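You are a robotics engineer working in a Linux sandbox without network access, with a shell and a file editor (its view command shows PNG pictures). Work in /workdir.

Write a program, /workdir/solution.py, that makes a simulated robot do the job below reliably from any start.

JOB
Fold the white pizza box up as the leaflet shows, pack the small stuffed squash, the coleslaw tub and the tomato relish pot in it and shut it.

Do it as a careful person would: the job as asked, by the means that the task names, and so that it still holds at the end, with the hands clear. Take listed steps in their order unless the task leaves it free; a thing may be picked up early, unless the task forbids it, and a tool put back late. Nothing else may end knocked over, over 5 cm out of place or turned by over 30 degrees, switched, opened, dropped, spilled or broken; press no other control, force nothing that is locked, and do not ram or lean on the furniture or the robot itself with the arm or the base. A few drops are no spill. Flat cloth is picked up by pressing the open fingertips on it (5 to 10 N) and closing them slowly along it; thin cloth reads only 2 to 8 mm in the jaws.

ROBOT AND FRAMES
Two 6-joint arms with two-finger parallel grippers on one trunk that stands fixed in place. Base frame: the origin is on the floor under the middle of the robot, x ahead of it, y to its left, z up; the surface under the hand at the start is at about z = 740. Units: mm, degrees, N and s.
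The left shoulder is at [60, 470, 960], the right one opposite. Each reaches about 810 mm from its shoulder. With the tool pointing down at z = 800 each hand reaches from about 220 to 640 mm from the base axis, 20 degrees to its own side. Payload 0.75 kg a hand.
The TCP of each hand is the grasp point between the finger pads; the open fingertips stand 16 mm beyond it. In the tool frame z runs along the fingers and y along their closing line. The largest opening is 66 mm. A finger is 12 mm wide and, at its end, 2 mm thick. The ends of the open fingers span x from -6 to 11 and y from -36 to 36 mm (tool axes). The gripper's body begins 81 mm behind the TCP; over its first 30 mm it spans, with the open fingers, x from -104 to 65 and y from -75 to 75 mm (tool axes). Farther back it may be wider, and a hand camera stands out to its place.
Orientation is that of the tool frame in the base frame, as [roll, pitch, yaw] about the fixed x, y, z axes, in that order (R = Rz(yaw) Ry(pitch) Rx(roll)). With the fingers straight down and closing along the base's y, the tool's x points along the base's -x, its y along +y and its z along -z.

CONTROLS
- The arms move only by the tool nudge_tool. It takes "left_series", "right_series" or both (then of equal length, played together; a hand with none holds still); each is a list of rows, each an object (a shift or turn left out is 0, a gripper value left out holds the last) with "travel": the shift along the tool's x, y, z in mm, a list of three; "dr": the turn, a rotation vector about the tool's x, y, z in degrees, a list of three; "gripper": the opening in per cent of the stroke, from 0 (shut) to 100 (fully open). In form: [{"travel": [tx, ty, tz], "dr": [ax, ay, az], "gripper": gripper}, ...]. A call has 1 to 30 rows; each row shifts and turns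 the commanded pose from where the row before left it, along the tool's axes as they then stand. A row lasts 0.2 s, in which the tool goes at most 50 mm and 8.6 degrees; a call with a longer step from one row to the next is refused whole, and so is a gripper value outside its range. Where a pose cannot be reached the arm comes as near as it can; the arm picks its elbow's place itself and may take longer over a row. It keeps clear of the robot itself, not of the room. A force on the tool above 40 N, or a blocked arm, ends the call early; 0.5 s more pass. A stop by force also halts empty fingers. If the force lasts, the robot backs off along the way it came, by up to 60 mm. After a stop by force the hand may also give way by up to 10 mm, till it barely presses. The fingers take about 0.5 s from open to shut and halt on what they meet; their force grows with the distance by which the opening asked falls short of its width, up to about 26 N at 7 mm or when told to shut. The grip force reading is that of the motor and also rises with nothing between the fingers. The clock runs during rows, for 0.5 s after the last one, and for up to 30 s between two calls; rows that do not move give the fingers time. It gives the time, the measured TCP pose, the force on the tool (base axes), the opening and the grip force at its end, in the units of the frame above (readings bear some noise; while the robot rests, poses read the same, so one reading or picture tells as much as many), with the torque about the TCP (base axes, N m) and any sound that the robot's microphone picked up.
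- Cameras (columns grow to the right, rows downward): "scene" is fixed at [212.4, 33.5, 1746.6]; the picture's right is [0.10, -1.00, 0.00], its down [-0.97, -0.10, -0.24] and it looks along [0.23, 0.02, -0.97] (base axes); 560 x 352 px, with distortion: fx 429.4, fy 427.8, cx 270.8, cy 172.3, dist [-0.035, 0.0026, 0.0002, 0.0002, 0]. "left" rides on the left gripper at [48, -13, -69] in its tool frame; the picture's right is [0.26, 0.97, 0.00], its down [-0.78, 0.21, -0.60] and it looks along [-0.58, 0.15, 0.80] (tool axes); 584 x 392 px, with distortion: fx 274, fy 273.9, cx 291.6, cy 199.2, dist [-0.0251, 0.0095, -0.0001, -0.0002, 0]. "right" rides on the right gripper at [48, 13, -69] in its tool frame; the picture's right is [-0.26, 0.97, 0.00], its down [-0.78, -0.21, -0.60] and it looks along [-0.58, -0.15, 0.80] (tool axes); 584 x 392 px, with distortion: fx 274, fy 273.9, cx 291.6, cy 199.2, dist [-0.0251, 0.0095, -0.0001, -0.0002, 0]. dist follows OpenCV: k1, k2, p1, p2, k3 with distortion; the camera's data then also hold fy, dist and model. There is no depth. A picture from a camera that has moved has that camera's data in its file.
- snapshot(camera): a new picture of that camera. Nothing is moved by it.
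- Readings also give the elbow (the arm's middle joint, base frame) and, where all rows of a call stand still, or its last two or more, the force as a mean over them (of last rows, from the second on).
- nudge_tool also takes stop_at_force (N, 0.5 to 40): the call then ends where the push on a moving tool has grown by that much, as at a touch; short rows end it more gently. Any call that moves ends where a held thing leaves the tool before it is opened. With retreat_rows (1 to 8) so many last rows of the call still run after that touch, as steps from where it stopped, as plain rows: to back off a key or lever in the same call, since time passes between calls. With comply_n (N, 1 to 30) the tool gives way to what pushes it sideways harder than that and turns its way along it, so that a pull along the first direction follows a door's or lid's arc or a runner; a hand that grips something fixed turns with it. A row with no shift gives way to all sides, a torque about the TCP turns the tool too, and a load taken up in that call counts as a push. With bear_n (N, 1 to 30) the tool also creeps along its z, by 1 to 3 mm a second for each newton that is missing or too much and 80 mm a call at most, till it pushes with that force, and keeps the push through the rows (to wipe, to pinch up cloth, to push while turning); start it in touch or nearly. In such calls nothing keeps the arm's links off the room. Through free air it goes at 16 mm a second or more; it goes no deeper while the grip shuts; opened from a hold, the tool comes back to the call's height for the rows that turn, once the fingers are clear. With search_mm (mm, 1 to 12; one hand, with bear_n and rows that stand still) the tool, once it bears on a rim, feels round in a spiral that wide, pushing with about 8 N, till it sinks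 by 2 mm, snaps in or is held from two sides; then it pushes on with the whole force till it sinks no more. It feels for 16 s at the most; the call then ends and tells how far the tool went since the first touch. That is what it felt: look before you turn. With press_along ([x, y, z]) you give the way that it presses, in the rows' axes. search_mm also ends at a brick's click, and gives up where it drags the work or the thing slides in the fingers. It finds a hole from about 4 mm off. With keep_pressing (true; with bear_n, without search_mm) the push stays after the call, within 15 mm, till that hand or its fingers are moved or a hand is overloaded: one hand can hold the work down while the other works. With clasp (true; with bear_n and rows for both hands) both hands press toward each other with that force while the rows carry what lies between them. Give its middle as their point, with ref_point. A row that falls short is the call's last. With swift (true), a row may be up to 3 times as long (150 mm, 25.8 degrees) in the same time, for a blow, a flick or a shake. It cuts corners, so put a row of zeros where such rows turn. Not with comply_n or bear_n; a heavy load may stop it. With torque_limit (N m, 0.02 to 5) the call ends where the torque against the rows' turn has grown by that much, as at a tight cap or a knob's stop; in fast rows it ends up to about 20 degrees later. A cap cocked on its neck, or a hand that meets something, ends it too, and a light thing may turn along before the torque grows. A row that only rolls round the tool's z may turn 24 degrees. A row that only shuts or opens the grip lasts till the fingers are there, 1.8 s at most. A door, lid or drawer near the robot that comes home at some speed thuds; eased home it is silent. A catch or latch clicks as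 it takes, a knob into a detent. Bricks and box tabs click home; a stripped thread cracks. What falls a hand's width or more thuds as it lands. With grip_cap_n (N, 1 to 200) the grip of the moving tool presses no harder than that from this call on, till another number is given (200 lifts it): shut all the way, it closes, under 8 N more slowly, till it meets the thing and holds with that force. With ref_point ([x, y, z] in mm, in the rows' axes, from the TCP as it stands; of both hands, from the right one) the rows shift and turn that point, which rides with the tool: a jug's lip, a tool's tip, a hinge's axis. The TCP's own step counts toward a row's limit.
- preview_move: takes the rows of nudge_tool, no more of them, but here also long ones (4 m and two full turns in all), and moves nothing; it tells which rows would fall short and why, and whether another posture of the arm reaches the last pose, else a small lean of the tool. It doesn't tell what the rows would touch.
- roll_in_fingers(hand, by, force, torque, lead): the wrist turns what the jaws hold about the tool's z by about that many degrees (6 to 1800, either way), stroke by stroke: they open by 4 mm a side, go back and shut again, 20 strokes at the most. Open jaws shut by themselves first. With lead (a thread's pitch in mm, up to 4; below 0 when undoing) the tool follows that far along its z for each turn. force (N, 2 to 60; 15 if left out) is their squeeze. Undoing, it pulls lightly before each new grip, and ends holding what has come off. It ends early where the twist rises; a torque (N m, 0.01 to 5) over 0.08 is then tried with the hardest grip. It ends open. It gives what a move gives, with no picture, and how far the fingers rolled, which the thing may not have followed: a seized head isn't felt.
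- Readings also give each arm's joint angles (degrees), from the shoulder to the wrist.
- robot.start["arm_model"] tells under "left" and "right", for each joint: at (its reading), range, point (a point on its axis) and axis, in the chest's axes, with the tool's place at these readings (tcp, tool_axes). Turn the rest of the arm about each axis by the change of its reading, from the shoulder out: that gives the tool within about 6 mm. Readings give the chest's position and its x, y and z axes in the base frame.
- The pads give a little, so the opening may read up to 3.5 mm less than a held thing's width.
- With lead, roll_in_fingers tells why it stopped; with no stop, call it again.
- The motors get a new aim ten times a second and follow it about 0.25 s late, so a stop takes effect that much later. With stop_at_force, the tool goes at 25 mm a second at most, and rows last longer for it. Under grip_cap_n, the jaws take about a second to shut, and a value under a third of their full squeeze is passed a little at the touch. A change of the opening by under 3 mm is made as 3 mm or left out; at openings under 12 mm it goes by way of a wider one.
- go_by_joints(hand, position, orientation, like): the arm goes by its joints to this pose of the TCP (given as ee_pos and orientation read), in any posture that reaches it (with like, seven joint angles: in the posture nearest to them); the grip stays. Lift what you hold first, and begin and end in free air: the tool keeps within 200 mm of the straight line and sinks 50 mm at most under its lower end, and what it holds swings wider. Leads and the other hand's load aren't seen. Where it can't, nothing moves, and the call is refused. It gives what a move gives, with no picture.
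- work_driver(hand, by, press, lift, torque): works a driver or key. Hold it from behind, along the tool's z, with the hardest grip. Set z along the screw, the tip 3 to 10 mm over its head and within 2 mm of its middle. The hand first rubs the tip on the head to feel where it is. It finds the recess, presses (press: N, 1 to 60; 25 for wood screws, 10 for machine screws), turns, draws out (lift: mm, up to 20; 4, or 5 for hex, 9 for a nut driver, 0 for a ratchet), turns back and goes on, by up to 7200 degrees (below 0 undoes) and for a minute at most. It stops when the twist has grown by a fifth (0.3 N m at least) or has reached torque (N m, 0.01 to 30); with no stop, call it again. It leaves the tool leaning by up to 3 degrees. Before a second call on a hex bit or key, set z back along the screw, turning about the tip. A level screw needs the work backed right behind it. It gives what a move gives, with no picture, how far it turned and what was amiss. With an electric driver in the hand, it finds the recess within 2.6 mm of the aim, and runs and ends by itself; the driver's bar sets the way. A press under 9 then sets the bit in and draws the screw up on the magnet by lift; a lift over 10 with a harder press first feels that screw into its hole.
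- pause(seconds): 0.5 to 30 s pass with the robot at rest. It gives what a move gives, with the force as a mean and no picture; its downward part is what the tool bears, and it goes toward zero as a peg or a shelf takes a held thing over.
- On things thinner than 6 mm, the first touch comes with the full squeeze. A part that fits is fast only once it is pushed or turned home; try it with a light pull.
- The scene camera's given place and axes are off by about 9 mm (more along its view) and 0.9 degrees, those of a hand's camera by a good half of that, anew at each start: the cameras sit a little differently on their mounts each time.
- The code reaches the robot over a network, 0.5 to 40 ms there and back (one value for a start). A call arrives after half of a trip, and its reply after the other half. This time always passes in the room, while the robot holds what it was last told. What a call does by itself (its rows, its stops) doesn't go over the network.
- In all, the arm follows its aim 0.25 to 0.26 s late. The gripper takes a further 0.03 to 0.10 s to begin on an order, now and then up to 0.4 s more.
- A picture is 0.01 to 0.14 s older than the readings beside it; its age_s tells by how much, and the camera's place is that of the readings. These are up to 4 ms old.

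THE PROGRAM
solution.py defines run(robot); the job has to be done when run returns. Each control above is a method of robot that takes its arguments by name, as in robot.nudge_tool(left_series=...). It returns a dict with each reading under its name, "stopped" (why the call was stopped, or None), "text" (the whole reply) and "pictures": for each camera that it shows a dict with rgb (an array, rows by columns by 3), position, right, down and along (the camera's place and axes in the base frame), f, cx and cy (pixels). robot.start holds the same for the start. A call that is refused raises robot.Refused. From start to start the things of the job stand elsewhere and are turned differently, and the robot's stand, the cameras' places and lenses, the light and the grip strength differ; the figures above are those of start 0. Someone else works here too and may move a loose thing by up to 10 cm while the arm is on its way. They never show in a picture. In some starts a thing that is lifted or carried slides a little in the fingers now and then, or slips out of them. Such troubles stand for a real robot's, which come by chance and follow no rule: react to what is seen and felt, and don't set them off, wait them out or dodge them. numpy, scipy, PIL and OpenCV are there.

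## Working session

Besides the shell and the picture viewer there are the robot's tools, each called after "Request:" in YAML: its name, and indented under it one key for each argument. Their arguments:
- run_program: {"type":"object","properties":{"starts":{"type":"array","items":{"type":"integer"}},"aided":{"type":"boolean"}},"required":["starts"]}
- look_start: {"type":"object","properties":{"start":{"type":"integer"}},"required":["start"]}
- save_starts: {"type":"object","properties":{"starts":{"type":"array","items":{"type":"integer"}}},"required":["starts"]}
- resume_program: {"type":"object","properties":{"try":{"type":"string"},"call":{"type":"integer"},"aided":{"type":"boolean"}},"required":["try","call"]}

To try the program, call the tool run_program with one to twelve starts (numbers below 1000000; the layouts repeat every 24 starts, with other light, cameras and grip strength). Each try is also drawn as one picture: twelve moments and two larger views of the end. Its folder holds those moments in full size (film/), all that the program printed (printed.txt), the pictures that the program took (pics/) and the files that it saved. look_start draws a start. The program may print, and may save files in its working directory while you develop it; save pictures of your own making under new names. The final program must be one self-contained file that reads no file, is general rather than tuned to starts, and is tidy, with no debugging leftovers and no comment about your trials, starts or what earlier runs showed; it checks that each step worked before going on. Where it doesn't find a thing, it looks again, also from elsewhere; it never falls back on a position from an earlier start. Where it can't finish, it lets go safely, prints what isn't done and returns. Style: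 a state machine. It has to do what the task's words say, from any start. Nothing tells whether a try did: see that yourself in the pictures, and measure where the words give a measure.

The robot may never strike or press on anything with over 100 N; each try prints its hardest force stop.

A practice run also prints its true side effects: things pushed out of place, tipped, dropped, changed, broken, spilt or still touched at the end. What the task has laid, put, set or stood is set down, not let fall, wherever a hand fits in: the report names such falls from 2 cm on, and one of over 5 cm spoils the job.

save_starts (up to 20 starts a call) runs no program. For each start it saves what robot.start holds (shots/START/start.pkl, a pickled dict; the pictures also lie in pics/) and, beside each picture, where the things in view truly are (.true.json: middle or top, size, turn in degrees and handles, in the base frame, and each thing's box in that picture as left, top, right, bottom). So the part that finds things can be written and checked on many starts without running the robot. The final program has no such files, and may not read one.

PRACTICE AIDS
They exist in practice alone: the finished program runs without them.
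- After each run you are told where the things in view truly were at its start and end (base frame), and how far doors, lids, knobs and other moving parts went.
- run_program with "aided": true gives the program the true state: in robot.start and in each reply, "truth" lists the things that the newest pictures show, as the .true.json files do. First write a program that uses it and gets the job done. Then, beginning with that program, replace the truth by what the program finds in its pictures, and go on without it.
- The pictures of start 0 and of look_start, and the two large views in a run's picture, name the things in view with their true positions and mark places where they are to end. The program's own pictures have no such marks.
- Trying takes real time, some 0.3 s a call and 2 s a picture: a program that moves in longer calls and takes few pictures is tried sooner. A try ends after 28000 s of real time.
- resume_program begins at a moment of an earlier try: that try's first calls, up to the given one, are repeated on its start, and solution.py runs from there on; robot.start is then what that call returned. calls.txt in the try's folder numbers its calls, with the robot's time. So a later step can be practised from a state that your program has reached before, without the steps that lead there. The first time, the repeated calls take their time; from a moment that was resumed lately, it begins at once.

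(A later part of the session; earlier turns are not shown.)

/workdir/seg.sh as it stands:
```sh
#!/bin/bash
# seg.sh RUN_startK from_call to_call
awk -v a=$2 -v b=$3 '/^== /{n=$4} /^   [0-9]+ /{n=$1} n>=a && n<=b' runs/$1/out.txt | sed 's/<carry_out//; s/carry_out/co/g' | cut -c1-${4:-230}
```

Request:
resume_program:
  try: "runs/105_start89"
  call: 480
  aided: true

```text
start 89: the program ran to its end; ended at 1041 s after 164 calls; force stops 0; side effects: none; picture: runs/106_start89/film.png
truly, at the start (base frame, mm): white pizza box middle [366.0, -7.0, 741.0], turned -167.0 degrees; small stuffed squash middle [273.0, 270.0, 768.0], turned 93.0 degrees; white pizza box inside top [367.0, -9.0, 743.0], turned -167.0 degrees; coleslaw tub middle [393.0, 278.0, 769.0], turned 93.0 degrees; tomato relish pot middle [470.0, 282.0, 765.0], turned 93.0 degrees; white pizza box right side middle [244.0, -36.0, 741.0], turned to 0.0 degrees (shut 90.0, open 0.0); white pizza box right front ear middle [218.0, 74.0, 741.0], turned to -0.0 degrees (shut 90.0, open 0.0); white pizza box front wall middle [341.0, 101.0, 741.0], turned to -0.0 degrees (shut 90.0, open 0.0); white pizza box right back ear middle [269.0, -144.0, 741.0], turned to 0.0 degrees (shut 90.0, open 0.0); white pizza box wall top middle [335.0, 128.0, 741.0], turned to -0.0 degrees (shut 90.0, open 0.0); white pizza box back wall middle [392.0, -115.0, 741.0], turned to -0.0 degrees (shut 90.0, open 0.0); white pizza box inner wall middle [328.0, 155.0, 741.0], turned to -0.0 degrees (shut 90.0, open 0.0); white pizza box left side middle [489.0, 22.0, 741.0], turned to 0.0 degrees (shut 90.0, open 0.0); cherry cheese board middle [348.0, 275.0, 745.0], turned 93.0 degrees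; white pizza box left front ear middle [463.0, 131.0, 741.0], turned to -0.0 degrees (shut 90.0, open 0.0); white pizza box left back ear middle [514.0, -86.0, 741.0], turned to 0.0 degrees (shut 90.0, open 0.0)
truly, at the end (base frame, mm): white pizza box middle [374.0, -129.0, 741.0], turned 122.0 degrees; small stuffed squash middle [347.0, -92.0, 761.0], turned 121.0 degrees; white pizza box inside top [373.0, -130.0, 743.0], turned 122.0 degrees; coleslaw tub middle [420.0, -149.0, 762.0], turned -85.0 degrees; tomato relish pot middle [367.0, -182.0, 758.0], turned -54.0 degrees; checked napkin middle [503.0, -705.0, 760.0], its own corners [[595.0, -662.0, 741.0], [556.0, -754.0, 741.0], [517.0, -821.0, 756.0], [404.0, -583.0, 741.0]], 30% lying open; cherry cheese board middle [348.0, 275.0, 745.0], turned 93.0 degrees; white pizza box left back ear middle [345.0, -234.0, 765.0], turned to 98.2 degrees (shut 90.0, open 0.0); white pizza box left side middle [427.0, -215.0, 766.0], turned to 91.3 degrees (shut 90.0, open 0.0); white pizza box back wall middle [301.0, -175.0, 766.0], turned to 90.8 degrees (shut 90.0, open 0.0)
truly, parts that move: white pizza box right side turns from 90 (shut) to 0 (open) degrees: 0 at the start, 0 to 147.1 on the way, 91.3 at the end; white pizza box right front ear turns from 90 (shut) to 0 (open) degrees: -0 at the start, -25.6 to 126.5 on the way, 89.6 at the end; white pizza box front wall turns from 90 (shut) to 0 (open) degrees: -0 at the start, -0.2 to 90.4 on the way, 89.5 at the end; white pizza box right back ear turns from 90 (shut) to 0 (open) degrees: 0 at the start, -25.9 to 166.5 on the way, 96.8 at the end; white pizza box wall top turns from 90 (shut) to 0 (open) degrees: -0 at the start, -0 to 131.6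 on the way, 83.7 at the end; white pizza box back wall turns from 90 (shut) to 0 (open) degrees: -0 at the start, -1.4 to 90.8 on the way, 90.8 at the end; white pizza box inner wall turns from 90 (shut) to 0 (open) degrees: -0 at the start, -2.2 to 110.3 on the way, 95.4 at the end; white pizza box left side turns from 90 (shut) to 0 (open) degrees: 0 at the start, 0 to 146.5 on the way, 91.3 at the end
```

Request:
resume_program:
  try: "runs/105_start94"
  call: 126
  aided: true

```text
start 94: the program ran to its end; ended at 1473 s after 745 calls; force stops 4, the hardest at 55 N; side effects: none; picture: runs/107_start94/film.png
truly, at the start (base frame, mm): white pizza box middle [312.0, -291.0, 741.0], turned 178.0 degrees; small stuffed squash middle [462.0, 81.0, 768.0], turned -65.0 degrees; white pizza box inside top [311.0, -293.0, 743.0], turned 178.0 degrees; coleslaw tub middle [353.0, 31.0, 769.0], turned -65.0 degrees; tomato relish pot middle [283.0, -1.0, 765.0], turned -65.0 degrees; cherry cheese board middle [394.0, 50.0, 745.0], turned -65.0 degrees; pizza box leaflet middle [615.0, -340.0, 873.0], turned -87.0 degrees; white pizza box left side middle [438.0, -296.0, 741.0], turned to 0.0 degrees (shut 90.0, open 0.0); white pizza box left back ear middle [433.0, -407.0, 741.0], turned to 0.0 degrees (shut 90.0, open 0.0); white pizza box inner wall middle [318.0, -125.0, 741.0], turned to -0.0 degrees (shut 90.0, open 0.0); white pizza box back wall middle [308.0, -403.0, 741.0], turned to -0.0 degrees (shut 90.0, open 0.0); white pizza box wall top middle [317.0, -152.0, 741.0], turned to -0.0 degrees (shut 90.0, open 0.0); white pizza box left front ear middle [442.0, -184.0, 741.0], turned to -0.0 degrees (shut 90.0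, open 0.0); white pizza box front wall middle [316.0, -180.0, 741.0], turned to -0.0 degrees (shut 90.0, open 0.0); white pizza box left lid wing middle [420.0, -516.0, 741.0], turned to 0.0 degrees (shut 90.0, open 0.0); white pizza box lid middle [304.0, -509.0, 741.0], turned to 0.0 degrees (shut 90.0, open 0.0)
truly, at the end (base frame, mm): white pizza box middle [345.0, -200.0, 741.0], turned 102.0 degrees; small stuffed squash middle [316.0, -164.0, 761.0], turned 104.0 degrees; white pizza box inside top [343.0, -201.0, 743.0], turned 102.0 degrees; coleslaw tub middle [365.0, -236.0, 762.0], turned 65.0 degrees; tomato relish pot middle [314.0, -247.0, 758.0], turned -168.0 degrees; white pizza box left lid wing middle [361.0, -297.0, 772.0], turned to 88.0 degrees (shut 90.0, open 0.0); white pizza box left side middle [366.0, -299.0, 766.0], turned to 90.6 degrees (shut 90.0, open 0.0); white pizza box left back ear middle [278.0, -290.0, 766.0], turned to 89.5 degrees (shut 90.0, open 0.0); pizza box leaflet middle [621.0, -340.0, 873.0], turned -86.0 degrees; white pizza box lid middle [338.0, -202.0, 791.0], turned to 92.3 degrees (shut 90.0, open 0.0); white pizza box back wall middle [259.0, -219.0, 766.0], turned to 87.4 degrees (shut 90.0, open 0.0); checked napkin middle [503.0, -854.0, 760.0], its own corners [[595.0, -812.0, 741.0], [556.0, -904.0, 741.0], [517.0, -971.0, 756.0], [404.0, -733.0, 741.0]], 30% lying open; white pizza box wall top middle [426.0, -183.0, 790.0], turned to 94.8 degrees (shut 90.0, open 0.0); white pizza box lid flap middle [436.0, -181.0, 796.0], turned to -13.3 degrees (shut 90.0, open 0.0); white pizza box inner wall middle [423.0, -183.0, 766.0], turned to 84.4 degrees (shut 90.0, open 0.0); white pizza box front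 wall middle [429.0, -182.0, 766.0], turned to 89.4 degrees (shut 90.0, open 0.0)
truly, parts that move: white pizza box left side turns from 90 (shut) to 0 (open) degrees: 0 at the start, 0 to 145.5 on the way, 90.6 at the end; white pizza box left back ear turns from 90 (shut) to 0 (open) degrees: 0 at the start, -21.6 to 171 on the way, 89.5 at the end; white pizza box inner wall turns from 90 (shut) to 0 (open) degrees: -0 at the start, -3 to 106.8 on the way, 84.4 at the end; white pizza box back wall turns from 90 (shut) to 0 (open) degrees: -0 at the start, -2.1 to 90.8 on the way, 87.4 at the end; white pizza box wall top turns from 90 (shut) to 0 (open) degrees: -0 at the start, -0.1 to 142.6 on the way, 94.8 at the end; white pizza box left front ear turns from 90 (shut) to 0 (open) degrees: -0 at the start, -21.3 to 119.9 on the way, 89.6 at the end; white pizza box front wall turns from 90 (shut) to 0 (open) degrees: -0 at the start, -0.2 to 90.5 on the way, 89.4 at the end; white pizza box left lid wing turns from 90 (shut) to 0 (open) degrees: 0 at the start, 0 to 97.7 on the way, 88 at the end
```

```bash
cd /workdir; ./seg.sh 106_start89 480 700 190 | grep -v "home_in\|SPOT\|take:\|carry:\|set_down" | head -90; echo; grep "STEP\|CARRY\|PRINT\|STOP\|==\|END" runs/107_start94/out.txt | cut -c1-150
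```

```text
== raise_lid call 480 t 0 cpu 1 angles ns=90 fs=87 nfe=89 ffe=89 nbe=95 fbe=98 fw=91 wt=81 iw=91 nw=51 fwg=43 fl=100
 STEP RaiseLid {'wing': -1, 'finger': 1} margin 46 at [444.1 -79.8] -8 cpu 0.0
   481 park:444<enlist r e [-23.9 -3.6 -10.2] tip [-62.7 -481.6 239.8] F [2.6 0.6 1.0] op 66.1/0 ns=90 fs=89 nfe=90 ffe=90 nbe=95 fbe=98 fw=90 wt=81 iw=98 nw=51 fwg=42 fl=98 box 443,-74 -9
   482 travel:438<calibrate l e [-0.3 -1.3 -5.1] tip [-105.5 81.8 124.9] F [-1.7 4.0 -0.8] op 66.1/0 box 443,-74 -9
   484 travel:438<calibrate l e [0.7 1.8 -3.1] tip [-33.2 132.5 136.8] F [4.0 -2.9 -1.5] op 66.1/0 box 443,-74 -9
   486 travel:438<calibrate l e [3.3 0.3 0.9] tip [-81.6 61.0 100.9] F [-2.5 2.2 0.9] op 66.1/0 box 443,-74 -9
   488 travel:438<calibrate l e [-3.0 -1.2 -4.5] tip [-162.7 15.2 135.5] F [2.9 -4.3 -1.6] op 66.1/0 box 443,-74 -9
   490 travel:438<calibrate l e [-0.2 0.0 -0.5] tip [-107.4 34.7 99.4] F [-1.6 4.8 1.1] op 66.1/0 box 443,-74 -9
   492 travel:438<calibrate l e [0.3 0.1 -1.9] tip [-138.6 120.0 178.1] F [4.4 -3.9 -0.7] op 66.1/0 box 443,-74 -9
  CAL left ['65 0.67 0.8', '72 0.71 0.8', '64 0.66 0.7', '84 0.65 0.9', '49 0.65 1.5', '90 0.67 1.2'] [45.1 -10.3 -77.5]
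  offsets [-0.8 -0.4 0.7 1.4 -0.4 -2.0] [-1.2 -10.2 -0.1] res [[-2.0, -0.7, 1.4], [1.3, -0.3, -0.0], [0.3, -1.0, 0.3], [-0.1, 1.1, 0.1], [2.1, 1.1, -4.1], [-1.7, -0.2, 0.4]] err [2.0 -5.6 0.
   494 travel:438<approach l e [1.8 -0.2 2.9] tip [-16.3 10.1 95.7] F [-1.6 1.5 1.4] op 66.1/0 box 443,-74 -9
  LOOK 7 left 90 0.84 blur 0.9 moved [-0.2 -0.8] 0.0 err [1.8 -6.3] 0.5 rise 0.2 [-0.2 -0.0] 0.1s
   496 co:1887<step l e [-0.5 4.2 0.4] tip [-18.9 13.7 13.2] F [1.6 0.2 2.2] op 0.0/26 box 443,-74 -9
   497 touch:1366 l e [-1.6 3.8 0.7] tip [-20.1 13.4 3.5] F [1.7 -3.1 25.1] op 0.0/26 box 443,-74 -9
   498 travel:438<approach r e [-7.5 -3.2 -1.4] tip [-94.8 -220.7 95.4] F [0.1 -0.6 2.6] op 66.1/0 box 443,-74 -9
  LOOK 8 right 40 0.69 blur 1.2 moved [2.3 2.8] -0.5 err [4.0 -3.5] 0.1 rise 1.2 [-0.1 -0.2] 0.4s
   503 lift:1904 r e [-4.2 0.4 -0.0] tip [-91.3 -214.3 10.4] F [-6.9 -4.4 7.8] op 1.9/33 nw=90 box 442,-75 -10
   504 lift:1907 r e [-3.8 -2.7 -4.1] tip [-92.0 -143.8 111.1] F [-6.0 -5.2 -3.9] op 2.3/17 wt=83 iw=96 l=2 box 442,-75 -10
   506 lift:1911 r e [-3.9 2.3 -0.1] tip [-90.9 -189.7 74.6] F [-0.4 4.2 -0.3] op 2.3/17 l=6 nw=88 box 442,-74 -10
   507 lift:1912 r e [1.9 -1.4 0.4] tip [-81.8 -193.3 75.5] F [2.2 3.6 -0.9] op 49.8/0 bw=22 l=-0 nw=51 box 442,-74 -10
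   508 withdraw:1351<lift r e [1.7 -2.2 0.7] tip [-81.4 -218.0 162.6] F [2.9 2.7 -0.4] op 66.1/0 box 442,-74 -10
  LOOK 9 right 76 0.80 blur 1.0 moved [-0.6 -1.1] -0.6 err [4.4 -4.4] 0.4 rise -0.0 [-0.1 -0.0] bw 23(22)~1.0 nw 51(51)~0.7 0.4s
   510 travel:438<lean_over r e [-3.6 0.5 -6.2] tip [2.4 -344.7 75.7] F [-2.3 0.5 2.1] op 66.1/0 box 442,-74 -10
   514 lean_over:1922 r e [-0.6 1.2 0.8] tip [5.5 -257.6 59.2] F [-0.2 -0.0 1.6] op 66.1/0 box 442,-74 -10
   515 lean_over:1923 r e [2.9 -3.4 4.7] tip [8.0 -81.6 167.3] F [0.0 -0.3 -2.6] op 66.1/0 bw=88 l=9 box 442,-74 -10
   516 lean_over:1925 r e [1.3 -2.6 -0.5] tip [6.3 -81.4 161.7] F [2.0 1.4 9.7] op 47.1/4 fl=123 box 442,-74 -10
   517 lean_over:1928 l e [-1.3 1.1 -3.3] tip [-25.2 182.9 134.5] F [4.3 -2.1 0.4] op 0.0/26 l=11 fl=125 box 442,-74 -9
   518 lean_over:1930 r e [2.1 3.7 10.5] tip [5.3 3.1 114.5] F [-3.9 -5.3 5.4] op 49.8/1 l=54 nw=36 fwg=35 fl=106 box 445,-65 -10
   520 lean_over:1932 r e [0.7 -0.3 1.7] tip [2.2 -234.8 171.6] F [3.4 -0.0 -3.0] op 66.1/0 bw=48 l=30 nw=41 fwg=33 fl=99 box 446,-54 -9
   521 park:444 r e [3.2 -2.7 1.8] tip [-35.0 -500.7 251.8] F [0.4 1.0 -1.6] op 66.1/0 box 446,-54 -9
   522 co:1895<step l e [-4.1 1.5 -0.5] tip [-28.8 162.9 137.3] F [-0.0 -0.4 -1.1] op 65.7/0 box 446,-54 -9
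  LOOK 10 left 25 0.66 blur 3.7 moved [-3.8 17.1] 0.8 err [-0.1 -7.7] 0.3 rise 0.2 [-0.0 -0.0] bw 46(48)~7.0 l 30(30)~7.0 nw 38(41)~6.0 fwg 38(33)~6.0 0.7s
   524 travel:438<find l e [-1.3 -2.4 -2.5] tip [-110.7 76.7 228.6] F [-2.6 3.6 -1.1] op 65.7/0 box 446,-54 -9
  LOOK 11 left 104 0.74 blur 2.2 moved [3.0 0.3] 0.1 err [2.9 -7.4] 0.4 rise 0.6 [-0.1 0.0] bw 49(48)~1.6 l 28(30)~1.6 nw 38(41)~6.0 fwg 35(33)~3.4 1.6s
== raise_lid call 525 t 835 cpu 8 angles ns=88 fs=89 nfe=89 ffe=89 nbe=94 fbe=97 fw=89 wt=83 iw=94 bw=49 l=28 nw=38 fwg=35 fl=100
== pack call 525 t 835 cpu 8 angles ns=88 fs=89 nfe=89 ffe=89 nbe=94 fbe=97 fw=89 wt=83 iw=94 bw=49 l=28 nw=38 fwg=35 fl=100
   526 park:444<find_food l e [1.0 -1.4 1.8] tip [-206.3 567.0 251.8] F [3.3 1.6 1.8] op 65.7/0 box 446,-54 -9
 CARRY Slide [-102.4 40.0 28.0] [447.7 -61.8] -9 -> [351.7 -1.8] -9
   528 travel:438<approach r e [-8.1 4.4 2.1] tip [-107.6 36.3 90.0] F [0.3 0.5 0.5] op 66.1/0 box 446,-54 -9
  LOOK 13 right FAILED box 446,-54 -9
   530 travel:438<find r e [1.7 -2.1 -1.0] tip [-9.7 -168.7 232.1] F [4.8 4.5 0.7] op 66.1/0 box 446,-54 -9
  LOOK 14 right 92 0.84 blur 2.8 moved [0.4 1.9] -0.6 err [3.2 -5.5] -0.2 rise 0.4 [-0.1 -0.1] nw 43(41)~0.7 fwg 35(33)~3.4 0.4s
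   532 travel:438<approach r e [-5.7 2.5 2.1] tip [-105.3 34.4 90.1] F [1.6 -0.0 1.7] op 66.1/0 box 446,-54 -9
   539 withdraw:1351<carry r e [-0.8 -1.4 -1.9] tip [-103.2 35.1 86.1] F [0.2 0.2 -1.5] op 66.1/0 box 352,1 -9
  LOOK 15 right 33 0.88 blur 3.0 moved [2.1 -1.6] 0.0 err [2.2 -4.4] 0.4 rise 0.8 [-0.0 -0.0] nw 38(41)~6.0 fwg 35(33)~3.4 0.2s
 STEP Pack {'pick': Grip(side=-1, heading=np.float64(19.504195808650422), tilt=14, roll=0), 'place': Grip(side=-1, heading=-30, tilt=14, roll=0)} margin 45 at [353.5 -3.7] -9 cpu 3.2
   541 park:444<enlist r e [2.0 -5.0 1.7] tip [64.9 -542.5 251.7] F [3.0 -0.3 0.7] op 66.1/0 box 352,1 -9
   542 travel:438<aim l e [-1.2 -0.4 0.2] tip [54.2 277.2 67.6] F [0.5 -0.3 1.2] op 65.7/0 box 352,1 -9
PRINT pack: the relish pot is not where it was
   544 let_go:455<run l e [0.9 -0.3 -0.4] tip [49.8 273.9 166.1] F [0.8 -0.7 -2.9] op 65.7/0 box 352,1 -9
== pack call 544 t 875 cpu 12 angles ns=88 fs=89 nfe=89 ffe=89 nbe=94 fbe=97 fw=90 wt=84 iw=94 bw=49 l=28 nw=38 fwg=35 fl=100
   545 park:444<find_food l e [-0.3 -0.3 1.0] tip [-106.2 528.5 251.0] F [2.9 0.9 0.7] op 65.7/0 box 352,1 -9
   547 travel:438<find_food l e [0.3 -1.3 -1.1] tip [-82.1 173.8 248.9] F [-2.7 1.8 -2.0] op 65.7/0 box 352,1 -9
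   549 travel:438<find_food l e [1.1 1.8 0.7] tip [-5.0 317.4 250.7] F [-2.9 1.6 -1.2] op 65.7/0 box 352,1 -9
   551 travel:438<find_food l e [-0.0 0.7 1.2] tip [-130.3 279.1 251.1] F [2.2 -1.5 0.4] op 65.7/0 box 352,1 -9
   553 travel:438<find_food l e [-1.5 -1.3 -4.2] tip [-111.7 43.3 245.9] F [-2.4 3.6 -2.3] op 65.7/0 box 352,1 -9
   555 park:444<find_food l e [-2.0 -2.1 0.6] tip [-107.8 526.6 250.6] F [2.3 2.0 0.4] op 65.7/0 box 352,1 -9
   556 travel:438<find_food r e [-6.8 2.5 2.8] tip [-46.0 -148.9 252.7] F [-2.7 -4.8 -1.4] op 66.1/0 box 352,1 -9
   558 travel:438<find_food r e [2.6 -1.6 0.1] tip [94.5 -305.5 250.1] F [5.4 2.6 0.7] op 66.1/0 box 352,1 -9
PRINT pack: some of the food is not to be seen
== pack call 559 t 898 cpu 13 angles ns=88 fs=89 nfe=89 ffe=89 nbe=94 fbe=97 fw=90 wt=84 iw=94 bw=49 l=28 nw=38 fwg=35 fl=100
   560 park:444<find_food r e [0.9 -3.1 0.1] tip [63.8 -540.8 250.1] F [3.1 0.6 1.0] op 66.1/0 box 352,1 -9
 STEP Pack {'pick': Grip(side=-1, heading=np.float64(19.504195808650422), tilt=21, roll=0), 'place': Grip(side=-1, heading=-70, tilt=21, roll=0)} margin 43 at [353.5 -3.7] -9 cpu 0.0
   562 travel:438<aim l e [-1.1 -3.1 0.5] tip [50.7 272.7 64.9] F [0.4 -1.2 2.8] op 65.7/0 box 352,1 -9
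  LOOK 26 scene 105 0.83 blur 1.4 moved [0.9 0.5] -0.4 err [3.1 -3.9] 0.0 rise 0.3 [0.0 -0.2] nw 41(41)~2.0 fwg 33(33)~2.1 0.4s
   573 co:2334<pack l e [-0.5 -0.0 -6.4] tip [41.0 -38.1 94.6] F [4.7 -5.0 -1.4] op 65.7/0 box 352,1 -9
== pack call 573 t 921 cpu 14 angles ns=88 fs=89 nfe=89 ffe=89 nbe=94 fbe=97 fw=90 wt=84 iw=94 bw=49 l=28 nw=38 fwg=35 fl=100
 STEP Pack {'pick': Grip(side=-1, heading=np.float64(-30.674068314956646), tilt=0, roll=0), 'place': Grip(side=-1, heading=-150, tilt=0, roll=0)} margin 47 at [353.5 -3.7] -9 cpu 0.0
   574 travel:438<aim l e [1.0 -1.2 6.1] tip [-13.5 278.2 89.5] F [1.6 -0.1 1.2] op 65.7/0 box 352,1 -9
  LOOK 28 scene 93 0.81 blur 1.4 moved [1.3 0.6] -0.5 err [3.5 -3.9] -0.1 rise 1.5 [0.0 -0.2] nw 40(41)~2.0 fwg 34(33)~2.1 0.4s
   585 co:2334<pack l e [0.1 -1.4 -4.2] tip [47.4 17.2 107.0] F [0.7 -1.5 -2.1] op 65.7/0 pot 387,-35,758 t0 B[39.9 -32.8] box 352,3 -8
== pack call 585 t 941 cpu 15 angles ns=88 fs=89 nfe=89 ffe=89 nbe=94 fbe=97 fw=90 wt=84 iw=94 bw=49 l=28 nw=38 fwg=35 fl=100
 STEP Pack {'pick': Grip(side=-1, heading=np.float64(-2.5), tilt=0, roll=0), 'place': Grip(side=-1, heading=90, tilt=0, roll=0)} margin 49 at [353.5 -3.7] -9 cpu 0.0
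   586 travel:438<aim l e [0.9 0.2 6.9] tip [-138.8 247.8 107.5] F [2.5 -2.4 -0.6] op 65.7/0 box 352,3 -8
  LOOK 30 scene 107 0.84 blur 1.5 moved [0.7 3.4] 0.2 err [3.1 -3.1] -0.4 rise 1.6 [0.0 -0.2] nw 41(41)~2.0 fwg 33(33)~2.2 0.3s
   596 co:2334<pack l e [0.2 -2.2 -3.9] tip [-41.5 -18.3 106.3] F [0.7 -1.4 -1.8] op 65.7/0 box 352,3 -8
== pack call 596 t 963 cpu 16 angles ns=88 fs=89 nfe=89 ffe=89 nbe=94 fbe=97 fw=90 wt=84 iw=94 bw=49 l=28 nw=38 fwg=35 fl=100
   597 park:444<check_packing l e [2.1 -0.2 4.3] tip [-94.1 528.3 254.2] F [2.7 1.0 0.3] op 65.7/0 box 352,3 -8
== tuck_lid call 598 t 967 cpu 16 angles ns=88 fs=89 nfe=89 ffe=89 nbe=94 fbe=97 fw=90 wt=84 iw=94 bw=49 l=28 nw=38 fwg=35 fl=100
 CARRY Slide [-102.4 40.0 28.0] [353.5 -3.7] -9 -> [377.5 -143.7] -59
   599 travel:438<approach r e [-11.6 1.8 2.4] tip [-111.0 36.5 90.4] F [-0.8 1.4 1.4] op 66.1/0 box 352,3 -8
  LOOK 32 right FAILED box 352,3 -8
   601 travel:438<find r e [1.0 -0.2 0.9] tip [13.3 -166.2 233.9] F [2.4 4.8 0.4] op 66.1/0 box 352,3 -8
  LOOK 33 right 90 0.80 blur 2.4 moved [0.6 2.5] 0.2 err [3.0 -3.9] -0.3 rise 0.9 [-0.1 -0.1] nw 40(41)~1.3 fwg 33(33)~0.9 0.9s
   603 travel:438<approach r e [-5.3 0.8 0.0] tip [-104.8 35.5 88.0] F [0.6 0.1 1.1] op 66.1/0 box 352,3 -8
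   610 withdraw:1351<carry r e [0.0 0.6 -0.6] tip [-88.6 45.1 87.4] F [-0.2 1.4 -3.0] op 65.4/0 box 369,-134 -57
  LOOK 34 right 16 0.68 blur 2.2 moved [-5.3 -1.7] 2.2 err [7.4 0.2] 0.7 rise 0.9 [-0.1 -0.1] nw 38(41)~6.0 fwg 35(33)~3.4 0.5s
 STEP Clasp {} margin 40 at [373.2 -140.1] -56 cpu 2.5
   612 travel:438<approach r e [4.0 -0.3 0.8] tip [197.6 -107.7 225.8] F [2.8 3.7 -0.1] op 65.4/0 box 369,-134 -57

== raise_sides call 126 t 0 cpu 1 angles ns=16 fs=86
 NOSTEP Stroke
PRINT raise sides: there is no room to work at the box
== raise_sides call 127 t 197 cpu 1 angles ns=16 fs=86
 CARRY Drag [0.0 -72.0 2.8] [390.6 -279.3] -1 -> [402.6 -319.3] -1
 CARRY Drag [0.0 -72.0 2.8] [396.1 -301.4] -1 -> [348.1 -281.4] -1
 CARRY Drag [0.0 -72.0 2.8] [363.7 -286.4] -1 -> [399.7 -306.4] -1
 CARRY Drag [0.0 -72.0 2.8] [395.2 -300.0] -1 -> [407.2 -340.0] -1
 STEP Stroke {'crease': 'ns', 'finger': 1, 'middle': array([-101.5, 45.0, 2.8])} margin 15 at [406.5 -325.9] -1 cpu 1.9
== raise_sides call 171 t 252 cpu 3 angles ns=30 fs=85
 STEP Stroke {'crease': 'ns', 'finger': 1, 'middle': array([-101.5, 45.0, 2.8])} margin 14 at [405.7 -327.4] -1 cpu 0.1
== raise_sides call 185 t 269 cpu 4 angles ns=70 fs=85
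 STEP Stroke {'crease': 'ns', 'finger': 1, 'middle': array([-101.5, 45.0, 2.8])} margin 11 at [403.4 -328.8] -0 cpu 0.1
== raise_sides call 200 t 296 cpu 5 angles ns=87 fs=84
== turn_ears call 200 t 296 cpu 5 angles ns=87 fs=84
 CARRY Slide [-102.7 40.0 28.0] [401.3 -331.2] -1 -> [365.3 -331.2] -11
 CARRY Slide [104.1 -40.0 28.0] [365.1 -328.3] -10 -> [305.1 -288.3] 10
 CARRY Slide [103.3 40.0 28.0] [311.1 -284.6] 10 -> [311.1 -404.6] -0
 STEP Orbit {'corner': (1, -1), 'finger': -1} margin 25 at [313.3 -405.0] -1 cpu 1.8
== turn_ears call 236 t 352 cpu 8 angles ns=87 fs=82 fbe=68
 CARRY Slide [105.4 40.0 28.0] [314.1 -406.4] -0 -> [302.1 -266.4] 10
 CARRY Slide [103.6 40.0 28.0] [306.9 -266.1] 9 -> [306.9 -366.1] 9
 STEP Orbit {'corner': (1, 1), 'finger': 1} margin 30 at [308.2 -362.1] 8 cpu 1.1
== turn_ears call 262 t 394 cpu 10 angles ns=87 fs=82 ffe=69 fbe=68
 CARRY Slide [105.4 -40.0 28.0] [309.8 -361.1] 8 -> [369.8 -261.1] -2
 CARRY Slide [-102.9 40.0 28.0] [373.7 -263.8] -2 -> [397.7 -243.8] -2
 STEP Orbit {'corner': (-1, -1), 'finger': -1} margin 18 at [396.8 -244.2] -2 cpu 1.2
== turn_ears call 290 t 441 cpu 12 angles ns=82 fs=85 ffe=69 nbe=71 fbe=68
 CARRY Slide [-105.2 40.0 28.0] [395.4 -246.1] -1 -> [383.4 -226.1] -11
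 STEP Orbit {'corner': (-1, 1), 'finger': 1} margin 14 at [381.4 -229.5] -12 cpu 0.5
== turn_ears call 308 t 469 cpu 14 angles ns=86 fs=85 nfe=71 ffe=68 nbe=70 fbe=69
== crease_roll call 308 t 469 cpu 14 angles ns=86 fs=85 nfe=71 ffe=68 nbe=70 fbe=69
 CARRY Slide [-103.5 40.0 28.0] [377.5 -230.1] -12 -> [377.5 -250.1] -2
 STEP Stroke {'crease': 'wt', 'finger': 1, 'middle': array([15.0, 135.6, 2.8])} margin 38 at [376.1 -249.0] -3 cpu 0.4
== crease_roll call 333 t 503 cpu 15 angles ns=87 fs=87 nfe=71 ffe=67 nbe=71 fbe=67 wt=13
 STEP Stroke {'crease': 'wt', 'finger': 1, 'middle': array([15.0, 135.6, 2.8])} margin 38 at [378.2 -248.1] -3 cpu 0.0
== crease_roll call 350 t 529 cpu 17 angles ns=87 fs=87 nfe=71 ffe=67 nbe=70 fbe=67 wt=27
 STEP Stroke {'crease': 'wt', 'finger': 1, 'middle': array([15.0, 135.6, 2.8])} margin 38 at [379.6 -248.4] -2 cpu 0.0
== crease_roll call 364 t 551 cpu 17 angles ns=87 fs=88 nfe=70 ffe=68 nbe=70 fbe=67 wt=43
 STEP Stroke {'crease': 'wt', 'finger': 1, 'middle': array([15.0, 135.6, 2.8])} margin 38 at [382.9 -247.6] -2 cpu 0.0
== crease_roll call 382 t 574 cpu 19 angles ns=87 fs=86 nfe=70 ffe=68 nbe=70 fbe=67 wt=80
== raise_front call 382 t 574 cpu 19 angles ns=87 fs=86 nfe=70 ffe=68 nbe=70 fbe=67 wt=80
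 STEP WallStroke {'crease': 'fw', 'finger': 1, 'middle': array([15.0, 86.6, 2.8])} margin 33 at [386.0 -246.3] -2 cpu 0.0
== raise_front call 397 t 592 cpu 20 angles ns=78 fs=78 nfe=70 ffe=69 nbe=70 fbe=67 fw=18 wt=79
 STEP WallStroke {'crease': 'fw', 'finger': 1, 'middle': array([-10.0, 86.6, 2.8])} margin 33 at [388.1 -248.1] -2 cpu 0.0
== raise_front call 412 t 610 cpu 23 angles ns=78 fs=73 nfe=69 ffe=68 nbe=70 fbe=66 fw=31 wt=77
== set_front call 412 t 610 cpu 23 angles ns=78 fs=73 nfe=69 ffe=68 nbe=70 fbe=66 fw=31 wt=77
 STEP WallStroke {'crease': 'fw', 'finger': 1, 'middle': array([-10.0, 86.6, 2.8])} margin 34 at [389.9 -247.7] -2 cpu 0.0
== lock_front call 433 t 666 cpu 26 angles ns=78 fs=77 nfe=69 ffe=68 nbe=70 fbe=66 fw=49 wt=64
 CARRY Slide [-107.1 40.0 28.0] [391.9 -248.7] -2 -> [367.9 -228.7] -2
 STEP Lock {'x': -10, 'finger': 1} margin 36 at [361.1 -230.4] -3 cpu 2.6
== raise_front call 461 t 721 cpu 32 angles ns=86 fs=85 nfe=80 ffe=80 nbe=70 fbe=67 fw=52 wt=79 iw=5
== set_front call 461 t 721 cpu 32 angles ns=86 fs=85 nfe=80 ffe=80 nbe=70 fbe=67 fw=52 wt=79 iw=5
 STEP WallStroke {'crease': 'fw', 'finger': 1, 'middle': array([15.0, 86.6, 2.8])} margin 35 at [359.4 -293.8] -1 cpu 0.0
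== lock_front call 482 t 777 cpu 33 angles ns=78 fs=84 nfe=80 ffe=80 nbe=70 fbe=67 fw=50 wt=64 iw=5
 CARRY Slide [-107.1 40.0 28.0] [361.0 -298.9] -1 -> [373.0 -258.9] -1
 STEP Lock {'x': -10, 'finger': 1} margin 36 at [368.2 -262.4] -2 cpu 2.9
  STOP stopped in row 3 (right hand): the held thing left the tool; the commanded pose is now the measured one
  STOP stopped in row 3 (right hand): the held thing left the tool; the commanded pose is now the measured one
== square_ears call 527 t 857 cpu 37 angles ns=90 fs=89 nfe=89 ffe=89 nbe=70 fbe=67 fw=90 wt=83 iw=96
 STEP SecondOrbit {'corner': (-1, -1), 'finger': -1} margin 29 at [361.2 -328.9] -2 cpu 0.0
== square_ears call 538 t 875 cpu 38 angles ns=91 fs=89 nfe=89 ffe=89 nbe=97 fbe=67 fw=90 wt=83 iw=96
 STEP SecondOrbit {'corner': (1, -1), 'finger': -1} margin 34 at [361.1 -330.0] -2 cpu 0.0
== square_ears call 547 t 893 cpu 38 angles ns=91 fs=90 nfe=89 ffe=89 nbe=97 fbe=97 fw=89 wt=82 iw=95
== bend_flaps call 547 t 893 cpu 38 angles ns=91 fs=90 nfe=89 ffe=89 nbe=97 fbe=97 fw=89 wt=82 iw=95
 STEP Stroke {'crease': 'fl', 'finger': -1, 'middle': array([0.0, -298.7, 2.8])} margin 40 at [362.3 -328.4] -2 cpu 0.0
== bend_flaps call 563 t 910 cpu 39 angles ns=91 fs=90 nfe=89 ffe=89 nbe=97 fbe=97 fw=89 wt=82 iw=95 fl=20
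 STEP Stroke {'crease': 'fl', 'finger': -1, 'middle': array([0.0, -298.7, 2.8])} margin 42 at [366.4 -330.5] -2 cpu 0.0
== bend_flaps call 578 t 932 cpu 39 angles ns=91 fs=90 nfe=89 ffe=89 nbe=97 fbe=97 fw=89 wt=82 iw=95 fl=64
 STEP Stroke {'crease': 'fl', 'finger': -1, 'middle': array([0.0, -298.7, 2.8])} margin 43 at [369.0 -327.8] -2 cpu 0.0
== bend_flaps call 592 t 953 cpu 40 angles ns=91 fs=90 nfe=89 ffe=89 nbe=97 fbe=97 fw=89 wt=82 iw=95 fl=101
 CARRY Slide [-10.0 83.6 28.0] [369.3 -324.7] -2 -> [333.3 -424.7] 18
 STEP Stroke {'crease': 'nw', 'finger': -1, 'middle': array([-97.3, -257.0, 2.8])} margin 30 at [334.1 -422.4] 18 cpu 1.2
== bend_flaps call 618 t 988 cpu 42 angles ns=91 fs=89 nfe=89 ffe=89 nbe=98 fbe=97 fw=90 wt=82 iw=95 nw=22 fl=100
 STEP Stroke {'crease': 'nw', 'finger': -1, 'middle': array([-97.3, -257.0, 2.8])} margin 32 at [335.5 -422.9] 18 cpu 0.0
== bend_flaps call 634 t 1015 cpu 42 angles ns=91 fs=89 nfe=89 ffe=89 nbe=98 fbe=97 fw=90 wt=82 iw=95 nw=46 fl=101
 STEP Stroke {'crease': 'fwg', 'finger': 1, 'middle': array([97.3, -257.0, 2.8])} margin 33 at [334.7 -421.4] 18 cpu 0.0
== bend_flaps call 648 t 1030 cpu 43 angles ns=91 fs=89 nfe=89 ffe=89 nbe=98 fbe=97 fw=90 wt=82 iw=95 nw=46 fwg=22 fl=101
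 STEP Stroke {'crease': 'fwg', 'finger': 1, 'middle': array([97.3, -257.0, 2.8])} margin 32 at [331.0 -421.4] 18 cpu 0.0
== bend_flaps call 663 t 1056 cpu 43 angles ns=91 fs=89 nfe=89 ffe=89 nbe=98 fbe=97 fw=90 wt=82 iw=95 nw=46 fwg=50 fl=102
== raise_lid call 663 t 1056 cpu 43 angles ns=91 fs=89 nfe=89 ffe=89 nbe=98 fbe=97 fw=90 wt=82 iw=95 nw=46 fwg=50 fl=102
 CARRY Slide [101.8 40.0 28.0] [329.2 -424.1] 19 -> [317.2 -164.1] -1
 STEP RaiseLid {'wing': 1, 'finger': 1} margin 35 at [321.1 -167.9] -1 cpu 0.5
== raise_lid call 713 t 1170 cpu 51 angles ns=90 fs=89 nfe=89 ffe=90 nbe=97 fbe=97 fw=89 wt=83 iw=96 bw=50 l=32 nw=38 fwg=38 fl=102
== pack call 713 t 1170 cpu 51 angles ns=90 fs=89 nfe=89 ffe=90 nbe=97 fbe=97 fw=89 wt=83 iw=96 bw=50 l=32 nw=38 fwg=38 fl=102
 CARRY Slide [102.1 40.0 28.0] [323.0 -151.0] -1 -> [311.0 -131.0] 9
 STEP Pack {'pick': Grip(side=-1, heading=np.float64(-44.814072561338435), tilt=38, roll=0), 'place': Grip(side=-1, heading=-70, tilt=38, roll=0)} mar
== pack call 735 t 1215 cpu 57 angles ns=90 fs=90 nfe=89 ffe=90 nbe=97 fbe=97 fw=89 wt=82 iw=95 bw=50 l=32 nw=38 fwg=38 fl=102
 CARRY Slide [-55.0 83.6 28.0] [310.8 -131.0] 9 -> [322.8 -171.0] 9
 STEP Pack {'pick': Grip(side=1, heading=np.float64(61.03994330604966), tilt=14, roll=0), 'place': Grip(side=1, heading=-90, tilt=14, roll=0)} margin 
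== pack call 755 t 1261 cpu 63 angles ns=89 fs=90 nfe=89 ffe=90 nbe=99 fbe=97 fw=89 wt=82 iw=95 bw=50 l=32 nw=38 fwg=38 fl=102
 CARRY Slide [101.5 40.0 28.0] [324.8 -172.7] 9 -> [312.8 -152.7] -1
 STEP Pack {'pick': Grip(side=-1, heading=np.float64(28.0), tilt=27, roll=0), 'place': Grip(side=-1, heading=-90, tilt=27, roll=0)} margin 30 at [314.
== pack call 778 t 1308 cpu 67 angles ns=89 fs=90 nfe=89 ffe=90 nbe=99 fbe=97 fw=89 wt=82 iw=95 bw=50 l=32 nw=38 fwg=38 fl=102
== tuck_lid call 780 t 1313 cpu 68 angles ns=89 fs=90 nfe=89 ffe=90 nbe=99 fbe=97 fw=89 wt=82 iw=95 bw=50 l=32 nw=38 fwg=38 fl=102
 CARRY Slide [101.5 40.0 28.0] [314.8 -154.5] -0 -> [314.8 -214.5] -70
 CARRY Slide [-55.0 83.6 28.0] [314.6 -249.6] -48 -> [314.6 -209.6] -68
 STEP Clasp {} margin 20 at [319.3 -213.0] -66 cpu 2.9
PRINT tuck lid: the lid would not come down
== tuck_lid call 818 t 1384 cpu 78 angles ns=90 fs=91 nfe=89 ffe=90 nbe=98 fbe=97 fw=90 wt=82 iw=95 bw=50 l=35 nw=52 fwg=52 fl=102
 CARRY Slide [-55.0 83.6 28.0] [323.9 -188.3] -57 -> [335.9 -188.3] -77
 STEP Clasp {} margin 17 at [339.6 -192.1] -76 cpu 1.8
== tuck_lid call 859 t 1446 cpu 86 angles ns=89 fs=92 nfe=89 ffe=90 nbe=97 fbe=97 fw=89 wt=82 iw=95 bw=87 l=78 nw=89 fwg=89 fl=101
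== press_lid call 859 t 1446 cpu 86 angles ns=89 fs=92 nfe=89 ffe=90 nbe=97 fbe=97 fw=89 wt=82 iw=95 bw=87 l=78 nw=89 fwg=89 fl=101
 STEP Press {} margin 67 at [338.2 -195.8] -76 cpu 0.0
  STOP stopped in row 8 (right hand): the force on the tool passed its limit at 54 N (the readings are from after the
  STOP stopped in row 2 (right hand): the force on the tool passed its limit at 46 N (the readings are from after the
  STOP stopped in row 2 (right hand): the force on the tool passed its limit at 55 N (the readings are from after the
== press_lid call 870 t 1469 cpu 87 angles ns=90 fs=90 nfe=89 ffe=90 nbe=97 fbe=97 fw=89 wt=81 iw=95 bw=90 l=92 nw=89 fwg=90 fl=101
== clear_hands call 870 t 1469 cpu 87 angles ns=90 fs=90 nfe=89 ffe=90 nbe=97 fbe=97 fw=89 wt=81 iw=95 bw=90 l=92 nw=89 fwg=90 fl=101
PRINT The box is folded, packed and shut.
END call 871 t 1473 cpu 87 ns=90 fs=91 nfe=90 ffe=90 nbe=89 fbe=90 fw=89 wt=95 iw=84 bw=87 l=92 nw=88 fwg=88
```

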